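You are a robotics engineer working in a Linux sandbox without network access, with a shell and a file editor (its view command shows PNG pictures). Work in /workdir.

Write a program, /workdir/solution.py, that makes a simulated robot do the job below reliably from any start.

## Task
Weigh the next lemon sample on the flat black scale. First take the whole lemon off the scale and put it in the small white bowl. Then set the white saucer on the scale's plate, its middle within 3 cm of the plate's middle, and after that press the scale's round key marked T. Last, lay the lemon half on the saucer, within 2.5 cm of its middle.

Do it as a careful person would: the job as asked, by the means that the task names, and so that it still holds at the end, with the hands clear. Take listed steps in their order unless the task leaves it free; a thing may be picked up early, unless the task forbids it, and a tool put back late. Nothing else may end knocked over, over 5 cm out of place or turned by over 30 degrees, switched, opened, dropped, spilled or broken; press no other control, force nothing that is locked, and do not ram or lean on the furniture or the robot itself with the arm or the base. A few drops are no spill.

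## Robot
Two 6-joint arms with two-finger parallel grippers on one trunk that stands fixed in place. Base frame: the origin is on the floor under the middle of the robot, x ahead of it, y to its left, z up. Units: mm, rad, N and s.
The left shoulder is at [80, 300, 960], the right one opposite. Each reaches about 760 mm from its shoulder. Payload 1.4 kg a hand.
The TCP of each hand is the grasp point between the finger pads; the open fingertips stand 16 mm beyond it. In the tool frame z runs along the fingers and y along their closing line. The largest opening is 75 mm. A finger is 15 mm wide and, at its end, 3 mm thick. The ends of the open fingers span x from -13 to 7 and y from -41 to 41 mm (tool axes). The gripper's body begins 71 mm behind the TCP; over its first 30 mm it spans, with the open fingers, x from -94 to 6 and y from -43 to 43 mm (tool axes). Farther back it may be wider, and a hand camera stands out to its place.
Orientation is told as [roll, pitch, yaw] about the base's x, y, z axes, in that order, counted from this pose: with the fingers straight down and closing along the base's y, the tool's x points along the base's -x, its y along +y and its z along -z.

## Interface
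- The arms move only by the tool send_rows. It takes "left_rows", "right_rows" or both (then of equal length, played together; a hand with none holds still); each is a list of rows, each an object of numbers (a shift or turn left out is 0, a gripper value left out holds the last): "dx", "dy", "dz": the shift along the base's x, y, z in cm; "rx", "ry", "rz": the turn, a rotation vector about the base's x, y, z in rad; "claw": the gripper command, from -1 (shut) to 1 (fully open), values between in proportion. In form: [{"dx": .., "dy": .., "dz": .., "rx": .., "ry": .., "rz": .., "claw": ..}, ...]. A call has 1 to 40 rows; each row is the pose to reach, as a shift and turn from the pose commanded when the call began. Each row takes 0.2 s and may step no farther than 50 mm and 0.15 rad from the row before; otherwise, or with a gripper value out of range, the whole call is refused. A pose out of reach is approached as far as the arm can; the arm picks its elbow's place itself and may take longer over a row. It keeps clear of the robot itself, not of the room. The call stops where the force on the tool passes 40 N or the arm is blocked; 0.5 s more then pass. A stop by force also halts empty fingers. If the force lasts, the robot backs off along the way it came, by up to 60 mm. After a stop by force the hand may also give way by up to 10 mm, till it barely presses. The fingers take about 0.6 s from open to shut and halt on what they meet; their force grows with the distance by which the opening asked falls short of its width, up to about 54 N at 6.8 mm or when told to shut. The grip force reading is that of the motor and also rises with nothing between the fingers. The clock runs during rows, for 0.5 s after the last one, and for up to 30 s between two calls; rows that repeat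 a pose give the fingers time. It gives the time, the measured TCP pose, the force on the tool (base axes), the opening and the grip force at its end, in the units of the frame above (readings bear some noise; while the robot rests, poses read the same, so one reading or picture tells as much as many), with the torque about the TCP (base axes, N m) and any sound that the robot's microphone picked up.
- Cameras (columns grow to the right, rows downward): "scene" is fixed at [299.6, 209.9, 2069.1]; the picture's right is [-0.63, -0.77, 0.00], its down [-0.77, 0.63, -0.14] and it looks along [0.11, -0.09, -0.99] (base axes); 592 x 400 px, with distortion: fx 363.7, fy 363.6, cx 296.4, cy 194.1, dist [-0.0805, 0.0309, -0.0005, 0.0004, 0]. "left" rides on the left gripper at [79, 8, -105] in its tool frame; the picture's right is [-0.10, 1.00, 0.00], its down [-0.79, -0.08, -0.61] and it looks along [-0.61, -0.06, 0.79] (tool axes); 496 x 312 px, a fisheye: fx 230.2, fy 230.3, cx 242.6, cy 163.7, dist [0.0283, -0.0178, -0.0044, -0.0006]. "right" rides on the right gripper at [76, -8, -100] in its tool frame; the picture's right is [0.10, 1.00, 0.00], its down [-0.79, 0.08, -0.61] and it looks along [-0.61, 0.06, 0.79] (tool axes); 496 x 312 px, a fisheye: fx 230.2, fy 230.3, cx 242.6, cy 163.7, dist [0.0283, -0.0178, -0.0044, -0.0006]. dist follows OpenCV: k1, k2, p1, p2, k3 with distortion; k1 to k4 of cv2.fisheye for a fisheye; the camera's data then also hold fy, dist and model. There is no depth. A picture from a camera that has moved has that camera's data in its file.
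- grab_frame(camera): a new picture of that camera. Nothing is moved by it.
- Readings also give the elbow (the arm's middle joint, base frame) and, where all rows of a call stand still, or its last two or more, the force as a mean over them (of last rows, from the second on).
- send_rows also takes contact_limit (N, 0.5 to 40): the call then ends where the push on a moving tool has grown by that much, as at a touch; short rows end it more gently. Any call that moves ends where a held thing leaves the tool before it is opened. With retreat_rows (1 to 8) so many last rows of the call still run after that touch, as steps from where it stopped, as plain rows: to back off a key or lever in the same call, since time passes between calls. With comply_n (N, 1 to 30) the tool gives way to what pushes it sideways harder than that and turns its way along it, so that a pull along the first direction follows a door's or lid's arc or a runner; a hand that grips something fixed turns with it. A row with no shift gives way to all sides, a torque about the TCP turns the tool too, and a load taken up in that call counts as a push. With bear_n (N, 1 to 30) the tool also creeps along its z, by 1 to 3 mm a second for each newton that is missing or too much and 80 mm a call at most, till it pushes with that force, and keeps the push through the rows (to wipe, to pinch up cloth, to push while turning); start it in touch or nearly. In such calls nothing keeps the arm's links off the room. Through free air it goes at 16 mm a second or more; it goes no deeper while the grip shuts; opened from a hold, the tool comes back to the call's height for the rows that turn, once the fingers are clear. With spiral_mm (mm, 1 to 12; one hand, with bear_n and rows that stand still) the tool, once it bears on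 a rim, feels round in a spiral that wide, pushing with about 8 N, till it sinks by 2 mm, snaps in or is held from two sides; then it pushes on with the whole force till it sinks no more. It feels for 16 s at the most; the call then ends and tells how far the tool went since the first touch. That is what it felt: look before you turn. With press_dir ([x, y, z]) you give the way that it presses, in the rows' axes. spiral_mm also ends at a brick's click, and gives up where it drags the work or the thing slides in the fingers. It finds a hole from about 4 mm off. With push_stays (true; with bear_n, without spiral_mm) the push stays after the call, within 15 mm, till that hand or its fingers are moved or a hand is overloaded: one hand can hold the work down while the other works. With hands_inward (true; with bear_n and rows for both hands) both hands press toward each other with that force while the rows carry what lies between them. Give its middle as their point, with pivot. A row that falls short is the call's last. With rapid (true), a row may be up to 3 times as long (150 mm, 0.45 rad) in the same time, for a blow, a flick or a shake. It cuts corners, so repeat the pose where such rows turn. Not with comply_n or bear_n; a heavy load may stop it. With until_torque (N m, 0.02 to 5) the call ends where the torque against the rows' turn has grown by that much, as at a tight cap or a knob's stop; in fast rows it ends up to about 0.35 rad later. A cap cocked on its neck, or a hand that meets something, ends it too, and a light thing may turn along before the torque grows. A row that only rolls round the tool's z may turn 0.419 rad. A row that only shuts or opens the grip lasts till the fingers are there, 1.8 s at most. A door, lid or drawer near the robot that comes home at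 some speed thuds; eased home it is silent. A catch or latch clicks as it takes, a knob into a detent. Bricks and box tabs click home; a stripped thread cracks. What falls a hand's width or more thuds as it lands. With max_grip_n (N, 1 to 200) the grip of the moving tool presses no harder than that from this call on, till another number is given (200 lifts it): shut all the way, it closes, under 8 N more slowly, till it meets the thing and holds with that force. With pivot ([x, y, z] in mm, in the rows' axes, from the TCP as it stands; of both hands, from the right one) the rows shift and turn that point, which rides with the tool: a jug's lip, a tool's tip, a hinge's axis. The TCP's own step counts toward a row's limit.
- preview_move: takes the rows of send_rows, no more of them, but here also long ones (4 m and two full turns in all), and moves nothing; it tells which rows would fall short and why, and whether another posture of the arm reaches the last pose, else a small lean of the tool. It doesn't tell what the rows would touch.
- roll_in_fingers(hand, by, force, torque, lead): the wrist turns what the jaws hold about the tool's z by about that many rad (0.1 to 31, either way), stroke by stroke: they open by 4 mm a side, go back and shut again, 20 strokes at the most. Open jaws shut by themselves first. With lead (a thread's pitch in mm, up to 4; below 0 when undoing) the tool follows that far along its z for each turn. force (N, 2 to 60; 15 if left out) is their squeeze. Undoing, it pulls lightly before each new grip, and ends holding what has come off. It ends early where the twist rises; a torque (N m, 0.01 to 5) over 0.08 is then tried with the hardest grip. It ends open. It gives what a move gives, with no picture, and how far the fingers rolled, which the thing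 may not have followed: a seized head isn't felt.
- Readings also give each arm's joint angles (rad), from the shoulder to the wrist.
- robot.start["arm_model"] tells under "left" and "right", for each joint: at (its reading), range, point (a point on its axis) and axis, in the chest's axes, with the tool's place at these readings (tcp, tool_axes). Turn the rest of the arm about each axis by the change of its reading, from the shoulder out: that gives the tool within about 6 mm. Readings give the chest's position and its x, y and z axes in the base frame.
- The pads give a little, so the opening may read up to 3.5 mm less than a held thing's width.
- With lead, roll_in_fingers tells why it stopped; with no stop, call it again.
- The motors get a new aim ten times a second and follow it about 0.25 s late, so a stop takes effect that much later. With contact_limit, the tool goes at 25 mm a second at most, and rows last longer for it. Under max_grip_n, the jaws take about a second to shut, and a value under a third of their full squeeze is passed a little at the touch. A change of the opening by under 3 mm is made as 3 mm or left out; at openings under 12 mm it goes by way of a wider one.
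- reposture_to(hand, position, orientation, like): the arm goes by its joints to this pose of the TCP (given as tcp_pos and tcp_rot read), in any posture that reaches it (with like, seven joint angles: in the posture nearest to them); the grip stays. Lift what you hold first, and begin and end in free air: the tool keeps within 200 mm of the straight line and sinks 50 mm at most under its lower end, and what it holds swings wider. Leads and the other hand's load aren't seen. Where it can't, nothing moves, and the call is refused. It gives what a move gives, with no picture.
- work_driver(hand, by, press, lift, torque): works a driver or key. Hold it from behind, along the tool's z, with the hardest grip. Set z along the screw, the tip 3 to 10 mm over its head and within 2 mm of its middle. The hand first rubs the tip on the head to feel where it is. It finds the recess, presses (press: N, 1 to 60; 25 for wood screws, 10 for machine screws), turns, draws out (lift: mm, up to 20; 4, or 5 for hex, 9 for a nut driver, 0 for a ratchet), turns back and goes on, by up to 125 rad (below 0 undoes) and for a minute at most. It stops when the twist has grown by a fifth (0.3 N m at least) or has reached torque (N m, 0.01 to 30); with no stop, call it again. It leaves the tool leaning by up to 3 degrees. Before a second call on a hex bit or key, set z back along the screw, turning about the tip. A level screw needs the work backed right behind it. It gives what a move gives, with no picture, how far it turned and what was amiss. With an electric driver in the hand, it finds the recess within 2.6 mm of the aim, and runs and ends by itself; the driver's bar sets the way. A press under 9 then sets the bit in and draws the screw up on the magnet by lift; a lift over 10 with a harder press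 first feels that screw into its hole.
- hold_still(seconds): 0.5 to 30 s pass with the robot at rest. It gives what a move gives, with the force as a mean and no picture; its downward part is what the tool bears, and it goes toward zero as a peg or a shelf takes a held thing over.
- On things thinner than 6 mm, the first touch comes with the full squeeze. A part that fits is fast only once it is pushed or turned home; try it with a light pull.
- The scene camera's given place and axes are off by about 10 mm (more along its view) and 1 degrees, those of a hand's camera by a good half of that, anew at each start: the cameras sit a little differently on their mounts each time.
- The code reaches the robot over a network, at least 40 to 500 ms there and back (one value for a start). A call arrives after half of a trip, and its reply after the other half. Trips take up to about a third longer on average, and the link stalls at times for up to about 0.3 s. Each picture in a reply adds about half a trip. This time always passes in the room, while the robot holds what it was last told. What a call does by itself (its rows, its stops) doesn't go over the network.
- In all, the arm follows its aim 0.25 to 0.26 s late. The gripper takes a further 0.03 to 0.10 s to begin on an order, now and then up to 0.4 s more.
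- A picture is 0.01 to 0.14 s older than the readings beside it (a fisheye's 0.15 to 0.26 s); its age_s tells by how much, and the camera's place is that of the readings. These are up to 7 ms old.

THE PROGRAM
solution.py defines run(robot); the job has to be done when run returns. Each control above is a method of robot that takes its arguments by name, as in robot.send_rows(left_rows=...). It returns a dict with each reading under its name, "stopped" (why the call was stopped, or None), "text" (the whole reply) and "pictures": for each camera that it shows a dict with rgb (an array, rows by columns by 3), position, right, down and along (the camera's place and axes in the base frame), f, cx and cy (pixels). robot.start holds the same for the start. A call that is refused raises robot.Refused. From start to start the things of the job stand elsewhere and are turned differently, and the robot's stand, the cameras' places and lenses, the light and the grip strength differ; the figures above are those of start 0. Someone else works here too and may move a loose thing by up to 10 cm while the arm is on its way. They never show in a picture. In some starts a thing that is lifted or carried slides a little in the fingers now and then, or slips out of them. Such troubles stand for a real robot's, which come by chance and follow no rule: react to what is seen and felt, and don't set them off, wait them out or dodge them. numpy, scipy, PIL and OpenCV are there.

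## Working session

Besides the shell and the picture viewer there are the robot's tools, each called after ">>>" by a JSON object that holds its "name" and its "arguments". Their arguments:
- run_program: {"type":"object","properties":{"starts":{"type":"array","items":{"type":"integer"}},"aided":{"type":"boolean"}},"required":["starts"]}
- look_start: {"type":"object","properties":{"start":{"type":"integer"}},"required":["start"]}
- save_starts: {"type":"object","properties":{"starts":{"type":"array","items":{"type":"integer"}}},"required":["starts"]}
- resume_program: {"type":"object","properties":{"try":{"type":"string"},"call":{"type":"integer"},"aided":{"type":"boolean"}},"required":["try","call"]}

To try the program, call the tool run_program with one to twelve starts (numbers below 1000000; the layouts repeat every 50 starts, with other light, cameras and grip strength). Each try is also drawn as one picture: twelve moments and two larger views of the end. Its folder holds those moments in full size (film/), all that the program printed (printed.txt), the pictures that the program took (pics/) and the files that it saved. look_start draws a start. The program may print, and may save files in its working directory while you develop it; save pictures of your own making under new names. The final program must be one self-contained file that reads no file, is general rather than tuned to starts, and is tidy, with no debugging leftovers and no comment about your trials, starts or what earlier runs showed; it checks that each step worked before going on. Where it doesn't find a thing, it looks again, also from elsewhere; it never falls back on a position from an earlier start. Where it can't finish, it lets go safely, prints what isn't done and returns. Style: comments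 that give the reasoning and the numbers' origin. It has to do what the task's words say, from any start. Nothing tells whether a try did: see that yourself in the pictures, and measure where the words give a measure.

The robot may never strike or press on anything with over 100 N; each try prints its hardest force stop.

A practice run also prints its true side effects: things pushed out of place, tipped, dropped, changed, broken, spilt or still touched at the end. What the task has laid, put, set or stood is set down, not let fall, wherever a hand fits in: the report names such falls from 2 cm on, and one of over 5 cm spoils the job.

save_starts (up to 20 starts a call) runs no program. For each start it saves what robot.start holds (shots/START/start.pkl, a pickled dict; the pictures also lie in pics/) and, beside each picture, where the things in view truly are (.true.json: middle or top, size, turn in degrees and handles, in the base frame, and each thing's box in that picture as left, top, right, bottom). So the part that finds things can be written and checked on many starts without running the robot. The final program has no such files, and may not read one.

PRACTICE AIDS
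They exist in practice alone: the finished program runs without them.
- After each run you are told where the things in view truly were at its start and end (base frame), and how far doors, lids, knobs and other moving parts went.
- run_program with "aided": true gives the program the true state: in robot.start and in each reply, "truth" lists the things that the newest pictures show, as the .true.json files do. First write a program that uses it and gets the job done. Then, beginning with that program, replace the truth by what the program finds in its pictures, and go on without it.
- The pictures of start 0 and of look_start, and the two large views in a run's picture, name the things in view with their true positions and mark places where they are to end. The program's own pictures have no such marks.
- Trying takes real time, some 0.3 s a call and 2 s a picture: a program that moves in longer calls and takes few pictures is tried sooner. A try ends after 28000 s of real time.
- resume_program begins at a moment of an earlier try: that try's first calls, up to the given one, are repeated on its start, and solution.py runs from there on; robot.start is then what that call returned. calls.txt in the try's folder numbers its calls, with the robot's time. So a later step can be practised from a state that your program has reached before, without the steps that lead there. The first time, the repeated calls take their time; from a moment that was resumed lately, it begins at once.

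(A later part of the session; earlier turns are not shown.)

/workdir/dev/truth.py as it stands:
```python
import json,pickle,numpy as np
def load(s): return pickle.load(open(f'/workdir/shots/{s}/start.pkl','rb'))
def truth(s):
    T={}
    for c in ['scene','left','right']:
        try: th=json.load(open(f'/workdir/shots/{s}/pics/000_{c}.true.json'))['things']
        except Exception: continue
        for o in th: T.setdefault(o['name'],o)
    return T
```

```bash
cd /workdir; mkdir -p src; cat > src/p1_geometry.py <<'E'
"""Weigh a lemon half: whole lemon into the bowl, saucer onto the scale, tare, half onto the saucer.

The cameras and the arms' readings are all off by more than a grasp allows, so the program fits
the things' outlines in every picture and feeds the fits into one Kalman filter. That filter holds
where the things are and how each arm and the scene camera err. Grasps are chosen by search over
hand orientations, since the things stand near the end of the arms' reach. The job is a loop that
looks, then does the first step that does not hold yet; so a slip or a moved thing is simply redone.

Units are mm, rad and N. A pose is (position, 3x3 axes).
"""
from collections import namedtuple

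import cv2
import numpy as np
from scipy.spatial.transform import Rotation

DEG = np.pi / 180
UP = np.array([0.0, 0.0, 1.0])
HANDS = ("left", "right")


class Setback(Exception):
    """A step went wrong in a way that a fresh look and another attempt may mend."""


def unit(v):
    return v / np.maximum(np.linalg.norm(v, axis=-1, keepdims=True), 1e-9)


def turn(rotvec):
    return Rotation.from_rotvec(rotvec).as_matrix()


def turn_of(axes):
    return Rotation.from_matrix(axes).as_rotvec()


def level(v):
    """The horizontal part of v."""
    return v * [1.0, 1.0, 0.0]


def slope(sine):
    return np.arcsin(np.clip(np.abs(sine), 0.0, 1.0))


def excess(value, limit):
    return np.maximum(value - limit, 0.0)


def grid(*axes):
    return np.stack(np.meshgrid(*axes, indexing="ij"), -1).reshape(-1, len(axes))


def apply(axes, vectors):
    return np.einsum("...ij,...j->...i", axes, vectors)


# ---------------------------------------------------------------------------------------------
# Arm kinematics. Lengths and ranges are those of robot.start["arm_model"]. Joints, in order:
# yaw, shoulder, elbow, wrist pitch, wrist side swing, roll; the same signs serve for both arms.
# ---------------------------------------------------------------------------------------------
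ARM_BASE = {"left": np.array([60.0, 300.0, 960.0]), "right": np.array([60.0, -300.0, 960.0])}
SHOULDER_OUT, UPPER_ARM, FOREARM, WRIST, TOOL_LENGTH, TOOL_OFFSET = 20.0, 264.0, 252.2, 73.9, 166.5, 43.7
ELBOW_STRAIGHT = 0.2402
JOINT_LOW = np.array([-2.58, -1.536, 0.035, -1.536, -1.536, -2.059])
JOINT_HIGH = np.array([2.58, 2.059, 3.054, 1.536, 1.536, 2.059])
FINGERS_DOWN = np.diag([-1.0, 1.0, -1.0])
OPEN = 75.0


def arm_chain(hand, joints):
    """The shoulder, elbow, wrist, the tool's root and the TCP, and the tool's axes."""
    yaw, shoulder, elbow, pitch, side, roll = np.moveaxis(np.asarray(joints)[..., None], -2, 0)
    out = np.concatenate([np.cos(yaw), np.sin(yaw), 0 * yaw], -1)

    def heading(angle):
        return np.sin(angle) * out + np.cos(angle) * UP

    total = shoulder + elbow + pitch
    z = np.cos(side) * heading(total) + np.sin(side) * np.cross(UP, out)
    unrolled = heading(total + np.pi / 2)
    x = np.cos(roll) * unrolled + np.sin(roll) * np.cross(z, unrolled)
    links = [ARM_BASE[hand] + SHOULDER_OUT * out, UPPER_ARM * heading(shoulder),
             FOREARM * heading(shoulder + elbow - ELBOW_STRAIGHT), WRIST * heading(total),
             TOOL_LENGTH * z + TOOL_OFFSET * x]
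    return np.cumsum(links, axis=0), np.stack([x, np.cross(z, x), z], -1)


def forward(hand, joints):
    points, axes = arm_chain(hand, joints)
    return points[-1], axes


def inverse(hand, position, axes):
    """Elbow-up joints for a pose; beyond reach the elbow comes out straight."""
    x, z = axes[..., 0], axes[..., 2]
    root = position - TOOL_LENGTH * z - TOOL_OFFSET * x - ARM_BASE[hand]
    yaw = np.arctan2(root[..., 1], root[..., 0])
    cos, sin = np.cos(yaw), np.sin(yaw)
    side = np.arcsin(np.clip(z[..., 1] * cos - z[..., 0] * sin, -1, 1))
    total = np.arctan2(z[..., 0] * cos + z[..., 1] * sin, z[..., 2]) % (2 * np.pi)
    out = np.hypot(root[..., 0], root[..., 1]) - SHOULDER_OUT - WRIST * np.sin(total)
    up = root[..., 2] - WRIST * np.cos(total)
    bend = np.arccos(np.clip((out**2 + up**2 - UPPER_ARM**2 - FOREARM**2) / (2 * UPPER_ARM * FOREARM), -1, 1))
    shoulder = np.arctan2(out, up) - np.arctan2(FOREARM * np.sin(bend), UPPER_ARM + FOREARM * np.cos(bend))
    elbow = bend + ELBOW_STRAIGHT
    unrolled = np.stack([np.cos(total) * cos, np.cos(total) * sin, -np.sin(total)], -1)
    roll = np.arctan2(np.sum(np.cross(unrolled, x) * z, -1), np.sum(unrolled * x, -1))
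    return np.stack([yaw, shoulder, elbow, total - shoulder - elbow, side, roll], -1)


def leaning(azimuth, tilt, roll=0.0):
    """Tool axes with the fingers tilted from straight down toward an azimuth, then rolled."""
    angles = np.stack(np.broadcast_arrays(azimuth, -np.asarray(tilt), -np.asarray(roll)), -1)
    return Rotation.from_euler("ZYZ", angles).as_matrix() @ FINGERS_DOWN


def azimuth_from(hand, point):
    away = point - ARM_BASE[hand]
    return np.arctan2(away[..., 1], away[..., 0])


def read_pose(reading, hand):
    axes = Rotation.from_euler("xyz", reading[hand + "_tcp_rot"]).as_matrix() @ FINGERS_DOWN
    return np.array(reading[hand + "_tcp_pos"], float), axes


# The gripper as balls (x, y, z, radius) in the tool frame, from the stated spans and from side
# views of it. A finger's y counts from its inner face. The last three are the camera and its stick.
FINGER_BALLS = np.array([(5, 1.5, 14, 1.5), (-5, 1.5, 13, 1.5), (-12, 2, 6, 2), (6, 2, 3, 2), (5, 3, -9, 3),
                         (-23, 3, -8, 3), (4, 5, -22, 5), (-35, 5, -24, 5), (2, 9, -38, 7), (-50, 8, -42, 7),
                         (2, 17, -57, 7), (-42, 17, -58, 7), (-88, 17, -58, 7)], float)
BODY_BALLS = np.array([(0, 37, -78, 8), (0, -37, -78, 8), (-88, 37, -78, 8), (-88, -37, -78, 8),
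                       (-44, 0, -100, 33), (-44, 0, -140, 31), (-44, 0, -180, 33),
                       (30, 0, -123, 6), (60, 0, -120, 6), (88, 0, -115, 20)], float)
FINGERTIP = np.array([6.5, 0.0, 15.5])


def gripper_balls(opening):
    finger = FINGER_BALLS + [0, opening / 2, 0, 0]
    return np.vstack([finger, finger * [1, -1, 1, 1], BODY_BALLS])


# ---------------------------------------------------------------------------------------------
# The things. Their sizes were measured in hand-camera pictures. The counter's top is put at a
# fixed height of the filter's frame; the robot's height against it is estimated.
# ---------------------------------------------------------------------------------------------
COUNTER = 920.0


def revolved(profile, count):
    """Points on the rings (radius, z) about the z axis."""
    angle = np.linspace(0, 2 * np.pi, count, endpoint=False)
    return np.vstack([np.c_[r * np.cos(angle), r * np.sin(angle), np.full(count, z)][:count if r else 1]
                      for r, z in profile])


class Shape:
    """A round thing: its hull for outlines, and for distances a core line (radius, z) with a skin."""

    def __init__(self, colour, hull, core, skin):
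        self.colour, self.skin = colour, skin
        self.points = revolved(hull, 48)
        self.core = np.array(core, float)
        self.radius = np.linalg.norm(self.points[:, :2], axis=1).max()
        self.balls = np.pad(revolved(core, 12), ((0, 0), (0, 1)), constant_values=skin)

    def distance(self, points):
        flat = np.stack([np.hypot(points[..., 0], points[..., 1]), points[..., 2]], -1)
        nearest = np.inf
        for a, b in zip(self.core, self.core[1:]):
            along = np.clip((flat - a) @ (b - a) / np.sum((b - a) ** 2), 0, 1)
            nearest = np.minimum(nearest, np.linalg.norm(flat - a - along[..., None] * (b - a), axis=-1))
        return nearest - self.skin


class ScaleShape:
    """Black on a black counter, the scale is known by its lit display, whose middle is its origin.

    x runs from the display toward the plate, y to the left, and the plate is at z = 0.
    """

    colour, radius, height = "white", 85.0, 18.0
    points = grid([-12.3, 12.3], [-30.3, 30.3], [0.0])
    plate = np.array([104.0, 0.0, 0.0])
    key = np.array([0.0, -55.0, 3.0])
    middle, half_size = np.array([86.0, 0.0]), np.array([110.0, 85.0])

    def beside(self, points):
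        return (np.abs(points[..., :2] - self.middle) - self.half_size).max(-1)

    def distance(self, points):
        beside, above = self.beside(points), points[..., 2]
        body = np.hypot(excess(beside, 0), excess(above, 0)) + np.minimum(np.maximum(beside, above), 0)
        return np.minimum(body, np.linalg.norm(points - self.key + 7 * UP, axis=-1) - 11)


# The lemon's origin is its middle and z its long axis; the others' is under the middle of the foot.
LEMON_RINGS = [(28.8, 6), (26.9, 17), (21.4, 28), (11.8, 36), (5.5, 40)]
SCALE = ScaleShape()
SHAPES = {
    "lemon": Shape("yellow", [(r, z * end) for r, z in LEMON_RINGS for end in (-1, 1)], [(0, -14), (0, 14)], 29),
    "half": Shape("yellow", [(29, 0), (28.6, 8), (26.4, 16), (22.2, 24), (15, 31), (8, 36), (3, 38)],
                  [(0, 8), (0, 9)], 29),
    "bowl": Shape("white", [(19, 0), (31.2, 6), (40.5, 13), (44.6, 22), (47, 32), (49.8, 41), (49, 43)],
                  [(0, 4), (17, 4), (29, 8), (38, 15), (42, 24), (47, 41)], 3),
    "saucer": Shape("white", [(33, 0), (71.2, 16), (75, 18), (74, 20)], [(0, 5), (33, 4), (72, 17)], 3),
    "scale": SCALE,
}
BOWL_FLOOR, SAUCER_FLOOR = 7.0, 9.0


def lying(name, yaw=0.0):
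    """The axes of a thing as it normally rests."""
    return turn(yaw * UP) @ (turn([0, np.pi / 2, 0]) if name == "lemon" else np.eye(3))


def depth_below_origin(name, axis_up):
    """How far a thing's lowest point lies under its origin, given the upward part of its z axis."""
    points = SHAPES[name].points[::12]
    axis_up = np.asarray(axis_up)[..., None]
    radii = np.hypot(points[:, 0], points[:, 1])
    return (radii * np.sqrt(excess(1, axis_up**2)) - points[:, 2] * axis_up).max(-1)


E
cat > src/p2_vision.py <<'E'
# ---------------------------------------------------------------------------------------------
# Fitting outlines in one picture. All of this works in the camera's frame.
# ---------------------------------------------------------------------------------------------
OUTLINE_POINTS = 56
# Ranges of the edge search in pixels, round by round: it narrows as the fit closes in.
SEARCH_RANGES = (5.0, 4.0, 3.0, 2.5, 2.0, 2.0)
# A step of this many grey levels over two pixels is an edge: several times the pictures' grain.
EDGE_STEP = 14.0

# change is the shift and turn from the expected pose, information its inverse covariance from
# the edges alone, seen the share of the outline in view, support the share of that which has an edge.
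Fit = namedtuple("Fit", "change information seen support")


def sample(image, pixels):
    flat = pixels.reshape(-1, pixels.shape[-2], 2).astype(np.float32)
    parts = [cv2.remap(image, part, None, cv2.INTER_LINEAR)
             for part in np.array_split(flat, len(flat) // 30000 + 1)]  # remap takes under 2**15 rows
    return np.concatenate(parts).reshape(pixels.shape[:-1] + image.shape[2:])


class View:
    """A picture with its lens, its colour channels and a mask of where it shows the room."""

    def __init__(self, camera, picture):
        self.camera, self.lens = camera, picture
        self.rgb = rgb = picture["rgb"].astype(np.float32)
        self.channel = {"yellow": (rgb[..., 0] + rgb[..., 1]) / 2 - rgb[..., 2],
                        "white": rgb.min(2), "dark": 255 - rgb.max(2)}
        self.gradient = {}
        for colour, image in self.channel.items():
            soft = cv2.GaussianBlur(image, (0, 0), 1.2)
            rise = np.dstack([cv2.Sobel(soft, -1, 1, 0), cv2.Sobel(soft, -1, 0, 1)]) / 8
            # Saturated, so that a faint edge counts nearly as much as a glaring one, but grain does not.
            self.gradient[colour] = rise / (np.linalg.norm(rise, axis=2, keepdims=True) + 6)
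        rows, columns = np.indices(rgb.shape[:2])
        self.mask = np.zeros(rgb.shape[:2], np.float32)
        self.mask[3:-3, 3:-3] = 1
        if picture.get("model") == "fisheye":  # its image circle ends 62 degrees off the axis
            self.mask[np.hypot(columns - picture["cx"], rows - picture["cy"]) > 1.05 * picture["f"]] = 0

    def project(self, points):
        lens, k = self.lens, self.lens["dist"]
        x, y, z = points[..., 0], points[..., 1], points[..., 2]
        if lens.get("model") == "fisheye":
            radius = np.hypot(x, y) + 1e-9
            angle = np.minimum(np.arctan2(radius, z), 1.4)  # the polynomial folds back farther out
            a2 = angle**2
            gain = angle * (1 + a2 * (k[0] + a2 * (k[1] + a2 * (k[2] + a2 * k[3])))) / radius
            u, v = x * gain, y * gain
        else:
            x, y = x / np.maximum(z, 1), y / np.maximum(z, 1)
            r2 = x * x + y * y
            gain = 1 + r2 * (k[0] + r2 * (k[1] + r2 * k[4]))
            u = x * gain + 2 * k[2] * x * y + k[3] * (r2 + 2 * x * x)
            v = y * gain + 2 * k[3] * x * y + k[2] * (r2 + 2 * y * y)
        return np.stack([lens["f"] * u + lens["cx"], lens["fy"] * v + lens["cy"]], -1)

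    def blank(self, mask, points, border):
        """Blank the convex hull of points in mask."""
        points = points[unit(points)[:, 2] > 0.2]
        if len(points) >= 3:
            hull = cv2.convexHull(np.clip(self.project(points), -2000, 2000).round().astype(np.int32))
            cv2.fillConvexPoly(mask, hull, 0)
            cv2.polylines(mask, [hull], True, 0, 2 * border)

    def has_colour(self, colour, pixels):
        red, green, blue = np.moveaxis(sample(self.rgb, pixels), -1, 0)
        if colour == "white":
            return blue > np.maximum(70, 0.55 * np.maximum(red, green))
        # Orange card and wood have less green and more blue than a lemon.
        return (green > 60) & (green > 0.68 * red) & (green < 1.2 * red) & (blue < 0.5 * green)

    def normals(self, points, tangents):
        along = unit(self.project(points + 0.2 * tangents) - self.project(points))
        return along[:, ::-1] * [1, -1]


def hull_outline(body):
    """A function that gives points and tangents along the silhouette of the convex body at a pose."""
    def outline(position, axes):
        points = position + body @ axes.T
        ray = unit(points.mean(0))
        across = unit(np.cross([0.0, 1.0, 0.0], ray))
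        flat = np.c_[points @ across, points @ np.cross(ray, across)] / np.maximum(points @ ray, 1)[:, None]
        loop = cv2.convexHull(flat.astype(np.float32), returnPoints=False)[:, 0]
        loop = np.r_[loop, loop[0]]
        run = np.r_[0, np.cumsum(np.linalg.norm(np.diff(flat[loop], axis=0), axis=1) + 1e-9)]
        at = (np.arange(OUTLINE_POINTS) + 0.5) / OUTLINE_POINTS * run[-1]
        side = np.searchsorted(run, at) - 1
        start, step = points[loop[side]], points[loop[side + 1]] - points[loop[side]]
        return start + step * ((at - run[side]) / np.diff(run)[side])[:, None], unit(step)
    return outline


# The edges that a finger shows its own camera (tool frame, y from the inner face), triangulated
# from pictures at several openings: the outer edge up to the tip, the tip, and the inner edge.
FINGER_EDGES = ([(8.4, 15.7, -36), (8.7, 9.3, -22), (7.7, 5.4, -8), (8.2, 3.4, 4), (8.1, 1.9, 11)],
                [(6.5, 2.1, 15.5), (6.5, 0.9, 15.5)],
                [(-6.3, 0.1, 14), (-12.8, 0, 7), (-27.2, 0.7, -10), (-36, 1.3, -20)])


def finger_outline(opening):
    """Like hull_outline, for both fingers; the origin is FINGERTIP, between the two tips."""
    points, tangents = [], []
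    for side in (-1, 1):
        for edge in FINGER_EDGES:
            corners = (np.array(edge) + [0, opening / 2, 0]) * [1, side, 1] - FINGERTIP
            for a, b in zip(corners, corners[1:]):
                points += [a + (b - a) * t for t in (0.125, 0.375, 0.625, 0.875)]
                tangents += [-side * unit(b - a)] * 4
    return lambda position, axes: (position + points @ axes.T, tangents @ axes.T)


def coarse_shift(view, mask, colour, outline, pose, covariance):
    """The shift, within 3.5 sigma, that lays the outline on the most edges; and its score."""
    points, tangents = outline(*pose)
    normals = view.normals(points, tangents)
    middle = points.mean(0)
    ray, distance = unit(middle), np.linalg.norm(middle)
    size = np.linalg.norm(points - middle, axis=1).mean() / distance
    # Pixels per mm: a shift along the ray moves the outline only by the change of its size.
    pixels = view.lens["f"] / distance * (np.eye(3) - (1 - size) * np.outer(ray, ray))
    variances, directions = np.linalg.eigh(pixels @ covariance[:3, :3] @ pixels)
    sigmas = np.sqrt(np.maximum(variances, 1e-6))
    steps = grid(*[1.5 * np.arange(-n, n + 1) for n in np.minimum(3.5 * sigmas / 1.5, 50).astype(int)])
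    strain = np.sum((steps / sigmas) ** 2, 1)
    steps, strain = steps[strain < 3.5**2], strain[strain < 3.5**2]
    shifts = steps @ directions.T @ np.linalg.inv(pixels)
    at = view.project(points.astype(np.float32) + shifts[:, None].astype(np.float32))
    edge = np.maximum(-np.sum(sample(view.gradient[colour], at) * normals, -1), 0)
    # Clutter scores about 0.2 a point, so hidden points are left neutral at that.
    score = np.mean((edge - 0.2) * sample(mask, at), 1) - 0.004 * strain
    return shifts[score.argmax()], score.max()


def fit_outline(view, mask, colour, outline, pose, covariance):
    """Fit a pose to the picture's edges, held to the expected pose by its covariance."""
    change = np.r_[coarse_shift(view, mask, colour, outline, pose, covariance)[0], 0, 0, 0]
    prior, image = np.linalg.inv(covariance), view.channel[colour]
    for reach in SEARCH_RANGES:
        position = pose[0] + change[:3]
        points, tangents = outline(position, turn(change[3:]) @ pose[1])
        pixels, normals = view.project(points), view.normals(points, tangents)
        offsets = np.arange(-reach, reach + 0.1, 0.25)
        line, across = pixels[:, None] + normals[:, None] * offsets[:, None], normals[:, None]
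        drop = sample(image, line - across) - sample(image, line + across)
        top = np.maximum(drop - 0.85 * drop.max(1, keepdims=True), 0) + 1e-9
        miss = top @ offsets / top.sum(1)
        seen = sample(mask, pixels[None])[0] > 0.9
        found = seen & (drop.max(1) > EDGE_STEP) & (np.abs(miss) < reach - 0.4)
        rate = np.stack([np.sum((view.project(points + 0.1 * e) - pixels) * normals, 1) for e in np.eye(3)], 1) / 0.1
        jacobian = np.c_[rate, np.cross(points - position, rate)]
        # The shapes are good to about 0.5 mm and the edges to 0.3 px, but neighbouring points err
        # together, so each counts as three times worse.
        error = np.hypot(0.3, 0.5 * np.linalg.norm(rate, axis=1))
        weight = found / (3 * error) ** 2 / (1 + (miss / np.maximum(error, reach - 1.5)) ** 2)
        information = jacobian.T @ (jacobian * weight[:, None])
        change = np.linalg.solve(information + prior, jacobian.T @ (weight * (miss + jacobian @ change)))
    close = found & (np.abs(miss) < 0.4 + 1.5 * error)
    return Fit(change, information, seen.mean(), close.sum() / max(seen.sum(), 1))


def convincing(fit):
    """Enough of the outline is in view, and most of that lies on edges."""
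    return fit.seen >= 0.3 and fit.support >= 0.62 and fit.seen * fit.support >= 0.27


E
cat > src/p3_world.py <<'E'
# ---------------------------------------------------------------------------------------------
# What is known of the room and of the robot's own errors
# ---------------------------------------------------------------------------------------------
# Spreads, from the stated errors. An arm errs by steady joint offsets, mostly at the wrist, which
# leave the TCP within some mm in the usual posture; what is left is play that changes as it moves.
SCENE_ERROR = np.array([8, 8, 15, 0.7 * DEG, 0.7 * DEG, 0.8 * DEG])
JOINT_ERROR = np.array([1, 1, 1, 3, 2.5, 3]) * DEG
TCP_ERROR, HEIGHT_ERROR = 6.0, 12.0
PLAY = np.array([1.8, 1.8, 1.8, 0.45 * DEG, 0.45 * DEG, 0.45 * DEG])
MOUNT_ERROR = np.array([5, 5, 8, 0.4 * DEG, 0.4 * DEG, 0.4 * DEG])
USUAL_JOINTS = np.array([0.0, 0.3, 1.5, 1.2, 0.0, 0.0])
# Nothing farther than this from both arms' bases can be worked on.
WORK_RADIUS = 800.0


def spread(sideways, height, tilt, yaw):
    return np.array([sideways, sideways, height, tilt * DEG, tilt * DEG, yaw * DEG])


def pose_change(pose, reference):
    return np.r_[pose[0] - reference[0], turn_of(pose[1] @ reference[1].T)]


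def changed(pose, change):
    return pose[0] + change[:3], turn(change[3:]) @ pose[1]


def compose(frame, pose):
    return frame[0] + frame[1] @ pose[0], frame[1] @ pose[1]


def within(frame, pose):
    return (pose[0] - frame[0]) @ frame[1], frame[1].T @ pose[1]


def camera_of(picture):
    axes = Rotation.from_matrix(np.stack([picture["right"], picture["down"], picture["along"]], 1)).as_matrix()
    return np.array(picture["position"], float), axes


class World:
    """A Kalman filter over the things' poses and the errors of the scene camera and the arms."""

    def __init__(self, start):
        sizes = {"scene": 6, **{hand: 9 for hand in HANDS}, **{hand + " play": 6 for hand in HANDS},
                 **{name: 6 for name in SHAPES}}
        ends = np.cumsum(list(sizes.values()))
        self.slot = {key: np.arange(end - size, end) for (key, size), end in zip(sizes.items(), ends)}
        self.state = np.zeros(ends[-1])
        self.scene = camera_of(start["pictures"]["scene"])
        self.mount = {hand: within(read_pose(start, hand), camera_of(start["pictures"][hand])) for hand in HANDS}
        self.anchor = {}  # thing -> the pose from which its state counts; in the tool frame while held
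        self.holder = {}  # thing -> hand
        self.joints, self.opening = {}, {}
        self.note(start)
        self.last_view = dict(self.joints)

        root = np.zeros((ends[-1], ends[-1] + 1))  # the last column: the robot's height, common to all
        root[np.ix_(self.slot["scene"], self.slot["scene"])] = np.diag(SCENE_ERROR)
        root[self.slot["scene"][:3], -1] = HEIGHT_ERROR * self.scene[1][2]
        for hand in HANDS:
            offsets, shift, play = self.slot[hand][:6], self.slot[hand][6:], self.slot[hand + " play"]
            moved = forward(hand, USUAL_JOINTS + np.diag(JOINT_ERROR))[0] - forward(hand, USUAL_JOINTS)[0]
            root[offsets, offsets], root[shift, shift], root[play, play] = JOINT_ERROR, TCP_ERROR, PLAY
            root[np.ix_(shift, offsets)] = -moved.T
            root[shift[2], -1] = HEIGHT_ERROR
        self.covariance = root @ root.T

    def note(self, reading):
        for hand in HANDS:
            self.joints[hand] = inverse(hand, *read_pose(reading, hand))
            self.opening[hand] = reading[hand + "_finger_gap"]

    # -- poses

    def tool(self, hand, joints=None):
        """The tool's true pose at the joints as the motors read them."""
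        error, play = self.state[self.slot[hand]], self.state[self.slot[hand + " play"]]
        position, axes = forward(hand, (self.joints[hand] if joints is None else joints) + error[:6])
        return position + error[6:] + play[:3], turn(play[3:]) @ axes

    def joints_for(self, hand, position, axes):
        """The joint readings at which the tool truly has this pose, and the elbow's least bend there."""
        error, play = self.state[self.slot[hand]], self.state[self.slot[hand + " play"]]
        true = inverse(hand, position - error[6:] - play[:3], turn(-play[3:]) @ axes)
        return true - error[:6], true[..., 2] - max(error[2], 0) - ELBOW_STRAIGHT

    def camera(self, camera):
        if camera in HANDS:
            return compose(self.tool(camera), self.mount[camera])
        error = self.state[self.slot["scene"]]
        return compose(self.scene, (error[:3], turn(error[3:])))

    def own_pose(self, name):
        return changed(self.anchor[name], self.state[self.slot[name]])

    def pose(self, name):
        own = self.own_pose(name)
        return compose(self.tool(self.holder[name]), own) if name in self.holder else own

    def place(self, name, local=(0.0, 0.0, 0.0)):
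        position, axes = self.pose(name)
        return position + axes @ local

    def local(self, name, points):
        position, axes = self.pose(name)
        return (points - position) @ axes

    def standing(self):
        return [name for name in self.anchor if name not in self.holder]

    def held_by(self, hand):
        return next((name for name, holder in self.holder.items() if holder == hand), None)

    def floor_under(self, name, point):
        """The height of what would carry that thing at this point, and how sure that height is."""
        for carrier, radius, floor in (("bowl", 35, BOWL_FLOOR), ("saucer", 65, SAUCER_FLOOR)):
            if name in ("lemon", "half") and carrier in self.standing():
                foot = self.place(carrier)
                if np.linalg.norm(level(point - foot)) < radius:
                    return foot[2] + floor, 4.0
        if name == "scale":
            return COUNTER + SCALE.height, 0.3
        if "scale" not in self.anchor:
            return COUNTER + SCALE.height / 2, SCALE.height / 2
        beside = SCALE.beside(self.local("scale", point))
        astride = -20 < beside < SHAPES[name].radius - 5 if name == "saucer" else abs(beside) < 12
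        return COUNTER + SCALE.height * (beside < 0), 7.0 if astride else 0.5

    def resting(self, name, point, axes):
        floor, doubt = self.floor_under(name, point)
        depth = 0 if name == "scale" else depth_below_origin(name, axes[2, 2])
        return (level(point) + (floor + depth) * UP, axes), doubt

    # -- the filter

    def reset(self, name, pose, sigmas, holder=None):
        slot = self.slot[name]
        self.holder.pop(name, None)
        if holder:
            self.holder[name] = holder
        self.anchor[name], self.state[slot] = pose, 0
        self.covariance[slot], self.covariance[:, slot] = 0, 0
        self.loosen(name, sigmas)

    def loosen(self, key, sigmas):
        self.covariance[self.slot[key], self.slot[key]] += np.square(sigmas)

    def forget(self, name):
        self.anchor.pop(name, None)
        self.holder.pop(name, None)

    def expected(self, camera, name):
        """A thing's pose in a camera's frame, its rates by the state, and its covariance."""
        pose = within(self.camera(camera), self.pose(name))
        rates, state = np.zeros((6, len(self.state))), self.state
        for part in {camera, name, self.holder.get(name, name)}:
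            for index in np.r_[self.slot[part], self.slot.get(part + " play", [])].astype(int):
                self.state = state.copy()
                self.state[index] += 1e-4
                rates[:, index] = pose_change(within(self.camera(camera), self.pose(name)), pose) / 1e-4
        self.state = state
        return pose, rates, rates @ self.covariance @ rates.T + np.diag(spread(0.3, 0.3, 0.1, 0.1) ** 2)

    def new_view(self, camera, picture):
        """Wrap a picture and mask the robot in it."""
        view = View(camera, picture)
        eye, axes = self.camera(camera)
        for hand in HANDS:
            position, tool = self.tool(hand)
            balls = gripper_balls(self.opening[hand])
            corners = balls[:, None, :3] + balls[:, None, 3:] * np.vstack([np.eye(3), -np.eye(3)])
            fingers = len(FINGER_BALLS)
            parts = [corners[:7], corners[6:fingers], corners[fingers:fingers + 7], corners[fingers + 6:2 * fingers],
                     corners[np.r_[fingers - 3:fingers, 2 * fingers - 3:len(balls) - 3]]]
            parts = [position + part.reshape(-1, 3) @ tool.T for part in parts]
            if hand != camera:
                chain = arm_chain(hand, self.joints[hand])[0][:4, None] + grid(*[[-38, 38]] * 3)
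                parts += [np.vstack(chain[i:i + 2]) for i in range(3)]
            for part in parts:
                view.blank(view.mask, (part - eye) @ axes, 3)
            # The play is drawn anew as the arm moves: it is mostly forgotten after 150 mm.
            step = pose_change(forward(hand, self.joints[hand]), forward(hand, self.last_view[hand]))
            kept = np.exp(-(np.linalg.norm(step[:3]) + 100 * np.linalg.norm(step[3:])) / 150)
            slot = self.slot[hand + " play"]
            self.state[slot] *= kept
            self.covariance[slot] *= kept
            self.covariance[:, slot] *= kept
            self.loosen(hand + " play", PLAY * np.sqrt(1.01 - kept**2))
            self.last_view[hand] = self.joints[hand]
        return view

    def mask_for(self, view, name, pose):
        """The view's mask, less the things that are in front of a thing at this pose."""
        mask, camera = view.mask.copy(), self.camera(view.camera)
        distance = np.linalg.norm(pose[0] + pose[1] @ SHAPES[name].points.mean(0))
        for other in set(self.anchor) - {name, "scale"}:
            position, axes = within(camera, self.pose(other))
            points = position + SHAPES[other].points[::3] @ axes.T
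            if np.linalg.norm(points.mean(0)) < distance:
                view.blank(mask, points, 2)
        return mask

    def sight(self, view, name):
        """Update from a thing's outline near its expected place: "seen", "hidden" or "missing"."""
        shape = SHAPES[name]
        pose, rates, covariance = self.expected(view.camera, name)
        if unit(pose[0])[2] < 0.4:
            return "hidden"
        mask, outline = self.mask_for(view, name, pose), hull_outline(shape.points)
        in_view = sample(mask, view.project(outline(*pose)[0])[None]).mean()
        if in_view < 0.2:
            return "hidden"
        fit = fit_outline(view, mask, shape.colour, outline, pose, covariance)
        prior = np.linalg.inv(covariance)
        if not convincing(fit) or fit.change @ prior @ fit.change > 30:  # chi-square of 6, 1 in 25000
            return "missing" if in_view > 0.55 else "hidden"
        gain, target = self.covariance @ rates.T @ prior, changed(pose, fit.change)
        for _ in range(3):  # repeated, as the errors are large enough to be nonlinear
            self.state += gain @ pose_change(target, within(self.camera(view.camera), self.pose(name)))
        self.covariance -= gain @ (covariance - np.linalg.inv(prior + fit.information)) @ gain.T
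        self.covariance = (self.covariance + self.covariance.T) / 2
        return "seen"

    def calibrate_mount(self, hand, picture):
        """Place a hand's camera by its own fingers; this needs something bright behind them."""
        view = View(hand, picture)
        tips = within(self.mount[hand], (FINGERTIP, np.eye(3)))
        fit = fit_outline(view, view.mask, "dark", finger_outline(self.opening[hand]), tips, np.diag(MOUNT_ERROR**2))
        if fit.support < 0.8:
            return False
        position, axes = changed(tips, fit.change)
        self.mount[hand] = FINGERTIP - position @ axes, axes.T
        return True

    # -- finding a thing whose place is not known

    def attitudes(self, name):
        """The ways a thing may lie, with how far each guess may be off in tilt and in yaw."""
        if name == "lemon":
            return [(lying(name, yaw), 4, 15) for yaw in np.arange(0, 180, 30) * DEG]
        if name == "scale":
            return [(lying(name, yaw), 0.1, 6) for yaw in np.arange(0, 180, 12) * DEG]
        return [(lying(name), 0.7, 1)]

    def search(self, view, name, area=None):
        """Look for a thing all over the counter, or within area = (point, radius)."""
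        shape, camera = SHAPES[name], self.camera(view.camera)
        outline = hull_outline(shape.points)
        spots = grid(np.arange(-100, 900, 6.0), np.arange(-1100, 1100, 6.0), [COUNTER + 20])
        keep = np.min([np.linalg.norm(spots - ARM_BASE[hand], axis=1) for hand in HANDS], 0) < WORK_RADIUS
        if area:
            keep &= np.linalg.norm(level(spots - area[0]), axis=1) < area[1]
        spots = spots[keep]
        pixels = view.project((spots - camera[0]) @ camera[1])[:, None]
        spots = spots[(view.has_colour(shape.colour, pixels) & (sample(view.mask, pixels) > 0.5))[:, 0]]
        cell = 24 if name == "scale" else 36
        guesses = []
        for spot in np.unique(np.round(spots / cell), axis=0) * cell:
            for axes, tilt, yaw in self.attitudes(name):
                pose, doubt = self.resting(name, spot, axes)
                sigmas = spread(cell / 3.5, doubt, tilt * max(doubt / 1.5, 1), yaw)
                # A few mm more for the camera's own error, which shows in the thing's size.
                into = np.kron(np.eye(2), camera[1].T)
                covariance = into @ np.diag(sigmas**2 + spread(0, 6, 0.7, 0) ** 2) @ into.T
                seen_as = within(camera, pose)
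                shift, score = coarse_shift(view, view.mask, shape.colour, outline, seen_as, covariance)
                guesses.append((score, (seen_as[0] + shift, seen_as[1]), covariance, tilt, yaw))
        best, best_score = None, 0.0
        for _, pose, covariance, tilt, yaw in sorted(guesses, key=lambda guess: -guess[0])[:14]:
            fit = fit_outline(view, self.mask_for(view, name, pose), shape.colour, outline, pose, covariance)
            pose, score = changed(pose, fit.change), fit.support * np.sqrt(fit.seen)
            if convincing(fit) and score > best_score and self.plausible(view, name, pose):
                best, best_score = (compose(camera, pose), tilt, yaw), score
        if best is None:
            return False
        (position, axes), tilt, yaw = best
        if name == "scale" and self.key_contrast(view, (position, axes)) < 0:
            axes = turn(np.pi * UP) @ axes
        nearest = min((guess[0] for guess in self.attitudes(name)), key=lambda guess: -abs(guess[:, 2] @ axes[:, 2]))
        heading = axes[:, 2 if name == "lemon" else 0]
        axes = lying(name, np.arctan2(heading[1], heading[0])) if name in ("lemon", "scale") else nearest
        pose, doubt = self.resting(name, position, axes)
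        self.reset(name, pose, spread(15, doubt, tilt * max(doubt / 1.5, 1), yaw))
        if self.sight(view, name) != "seen":
            self.forget(name)
        return name in self.anchor

    def plausible(self, view, name, pose):
        """The outline is filled with the thing's colour and is not that of a thing known already."""
        shape = SHAPES[name]
        points = hull_outline(shape.points)(*pose)[0]
        inside = view.project(points.mean(0) + 0.8 * (points - points.mean(0)))[None]
        shown = sample(self.mask_for(view, name, pose), inside) > 0.5
        middle = compose(self.camera(view.camera), pose)[0]
        twins = [other for other in self.standing() if other != name and SHAPES[other].colour == shape.colour
                 and np.linalg.norm(level(self.place(other) - middle)) < 40]
        return not twins and view.has_colour(shape.colour, inside)[shown].sum() > 0.55 * shown.sum()

    # -- reading the scale's face

    def scale_patch(self, view, pose, xs, ys):
        """Brightness and visibility on a grid of the scale's face."""
        position, axes = within(self.camera(view.camera), pose)
        pixels = view.project(position + grid(xs, ys, [0.0]) @ axes.T).reshape(len(xs), len(ys), 2)
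        return sample(view.channel["white"], pixels), sample(self.mask_for(view, "scale", (position, axes)), pixels)

    def key_contrast(self, view, pose):
        """Above zero if the white T is right of the display, as it must be, rather than left of it."""
        steps = np.arange(-10, 10.1, 2)
        right, left = (self.scale_patch(view, pose, steps, steps + y)[0] for y in (SCALE.key[1], -SCALE.key[1]))
        return (right.max() - np.median(right)) - (left.max() - np.median(left))


E
cat > dev/t_scene.py <<'E'
import sys,time; sys.path.insert(0,'dev')
import truth as TT
exec(''.join(open(f'src/{p}.py').read() for p in('p1_geometry','p2_vision','p3_world')))
N=dict(lemon='lemon',half='lemon half',bowl='sugar bowl',saucer='saucer')
np.set_printoptions(precision=0,suppress=True,linewidth=200)
for s in map(int,sys.argv[1:]):
    d=TT.load(s); T=TT.truth(s); W=World(d); t=time.time(); v=W.new_view('scene',d['pictures']['scene']); out=[]
    for n in('saucer','bowl','lemon','half','scale'):
        W.search(v,n,(W.place('lemon'),200) if n=='scale' and 'lemon' in W.anchor else None)
    E={n:(W.place(n)-T[N[n]]['centre'])[:2] for n in N if n in W.anchor}
    if 'scale' in W.anchor: E['key']=(W.place('scale',SCALE.key)-T['kitchen scale tare button']['centre'])[:2]
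    m=np.median(list(E.values()),0); worst=max(np.linalg.norm(e-m) for e in E.values())
    print(s,'%.1fs'%(time.time()-t),'off',m,'worst %.0f'%worst,'MISSING' if len(E)<5 else '',set(SHAPES)-set(W.anchor) or '',{k:e-m for k,e in E.items()} if worst>15 else '')
E
python3 dev/t_scene.py 0 1 2 3 4 5 6 7 8 9 10 11 12
```

```text
0 1.3s off [3. 0.] worst 10   
1 2.0s off [-36.   1.] worst 4   
2 1.4s off [-5. -6.] worst 7   
3 1.8s off [16. -8.] worst 9   
4 2.2s off [-12.  -3.] worst 4   
5 2.4s off [ -1. -10.] worst 2   
6 1.3s off [-1.  7.] worst 5   
7 2.2s off [ 10. -28.] worst 1   
8 2.2s off [-6. 12.] worst 3   
9 1.5s off [7. 7.] worst 6   
10 3.0s off [-12.  -5.] worst 4   
11 2.2s off [21. -4.] worst 6   
12 1.7s off [-9. -0.] worst 9   
```

```bash
cd /workdir; ls -la . src dev runs | head -100; wc -l src/*
```

```text
.:
total 44
drwxr-xr-x  9 agent agent 4096 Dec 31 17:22 .
drwxr-xr-x 22 root  root  4096 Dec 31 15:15 ..
drwxr-xr-x  2 agent agent 4096 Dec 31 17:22 dev
drwxr-xr-x  2 agent agent 4096 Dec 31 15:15 pics
drwxr-xr-x  7 agent agent 4096 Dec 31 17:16 runs
drwxr-xr-x 52 agent agent 4096 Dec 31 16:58 shots
-rw-r--r--  1 agent agent 4301 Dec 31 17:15 solution.py
drwxr-xr-x  2 agent agent 4096 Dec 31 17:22 src
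drwxr-xr-x  3 agent agent 4096 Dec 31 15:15 start0
drwxr-xr-x  2 agent agent 4096 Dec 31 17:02 v

dev:
total 292
drwxr-xr-x 2 agent agent   4096 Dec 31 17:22 .
drwxr-xr-x 9 agent agent   4096 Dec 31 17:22 ..
-rw-r--r-- 1 agent agent 216526 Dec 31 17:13 ba.pkl
-rw-r--r-- 1 agent agent   7088 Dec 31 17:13 ba.py
-rw-r--r-- 1 agent agent   1230 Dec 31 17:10 cam0.py
-rw-r--r-- 1 agent agent    618 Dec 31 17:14 errm.py
-rw-r--r-- 1 agent agent   1693 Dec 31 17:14 errm2.py
-rw-r--r-- 1 agent agent   1321 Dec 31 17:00 ex1.py
-rw-r--r-- 1 agent agent   1280 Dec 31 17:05 ex2.py
-rw-r--r-- 1 agent agent    512 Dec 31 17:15 ex3.py
-rw-r--r-- 1 agent agent   3315 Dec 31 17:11 fing.py
-rw-r--r-- 1 agent agent   1648 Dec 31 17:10 fing2.py
-rw-r--r-- 1 agent agent   2175 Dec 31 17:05 kin0.py
-rw-r--r-- 1 agent agent    486 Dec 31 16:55 mont.py
-rw-r--r-- 1 agent agent   1614 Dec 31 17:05 mv0.py
-rw-r--r-- 1 agent agent   3810 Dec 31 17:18 reach.py
-rw-r--r-- 1 agent agent   2536 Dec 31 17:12 scalemap.py
-rw-r--r-- 1 agent agent    627 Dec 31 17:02 show.py
-rw-r--r-- 1 agent agent   1024 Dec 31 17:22 t_scene.py
-rw-r--r-- 1 agent agent    352 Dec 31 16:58 truth.py

runs:
total 28
drwxr-xr-x 7 agent agent 4096 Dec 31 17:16 .
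drwxr-xr-x 9 agent agent 4096 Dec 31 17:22 ..
drwxr-xr-x 4 agent agent 4096 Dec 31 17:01 004_start0
drwxr-xr-x 4 agent agent 4096 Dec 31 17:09 005_start16
drwxr-xr-x 4 agent agent 4096 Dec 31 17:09 005_start23
drwxr-xr-x 4 agent agent 4096 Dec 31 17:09 005_start8
drwxr-xr-x 4 agent agent 4096 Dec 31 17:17 006_start8

src:
total 52
drwxr-xr-x 2 agent agent  4096 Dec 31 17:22 .
drwxr-xr-x 9 agent agent  4096 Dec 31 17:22 ..
-rw-r--r-- 1 agent agent  9834 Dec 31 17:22 p1_geometry.py
-rw-r--r-- 1 agent agent  9432 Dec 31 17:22 p2_vision.py
-rw-r--r-- 1 agent agent 16446 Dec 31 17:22 p3_world.py
  226 src/p1_geometry.py
  168 src/p2_vision.py
  314 src/p3_world.py
  708 total
```

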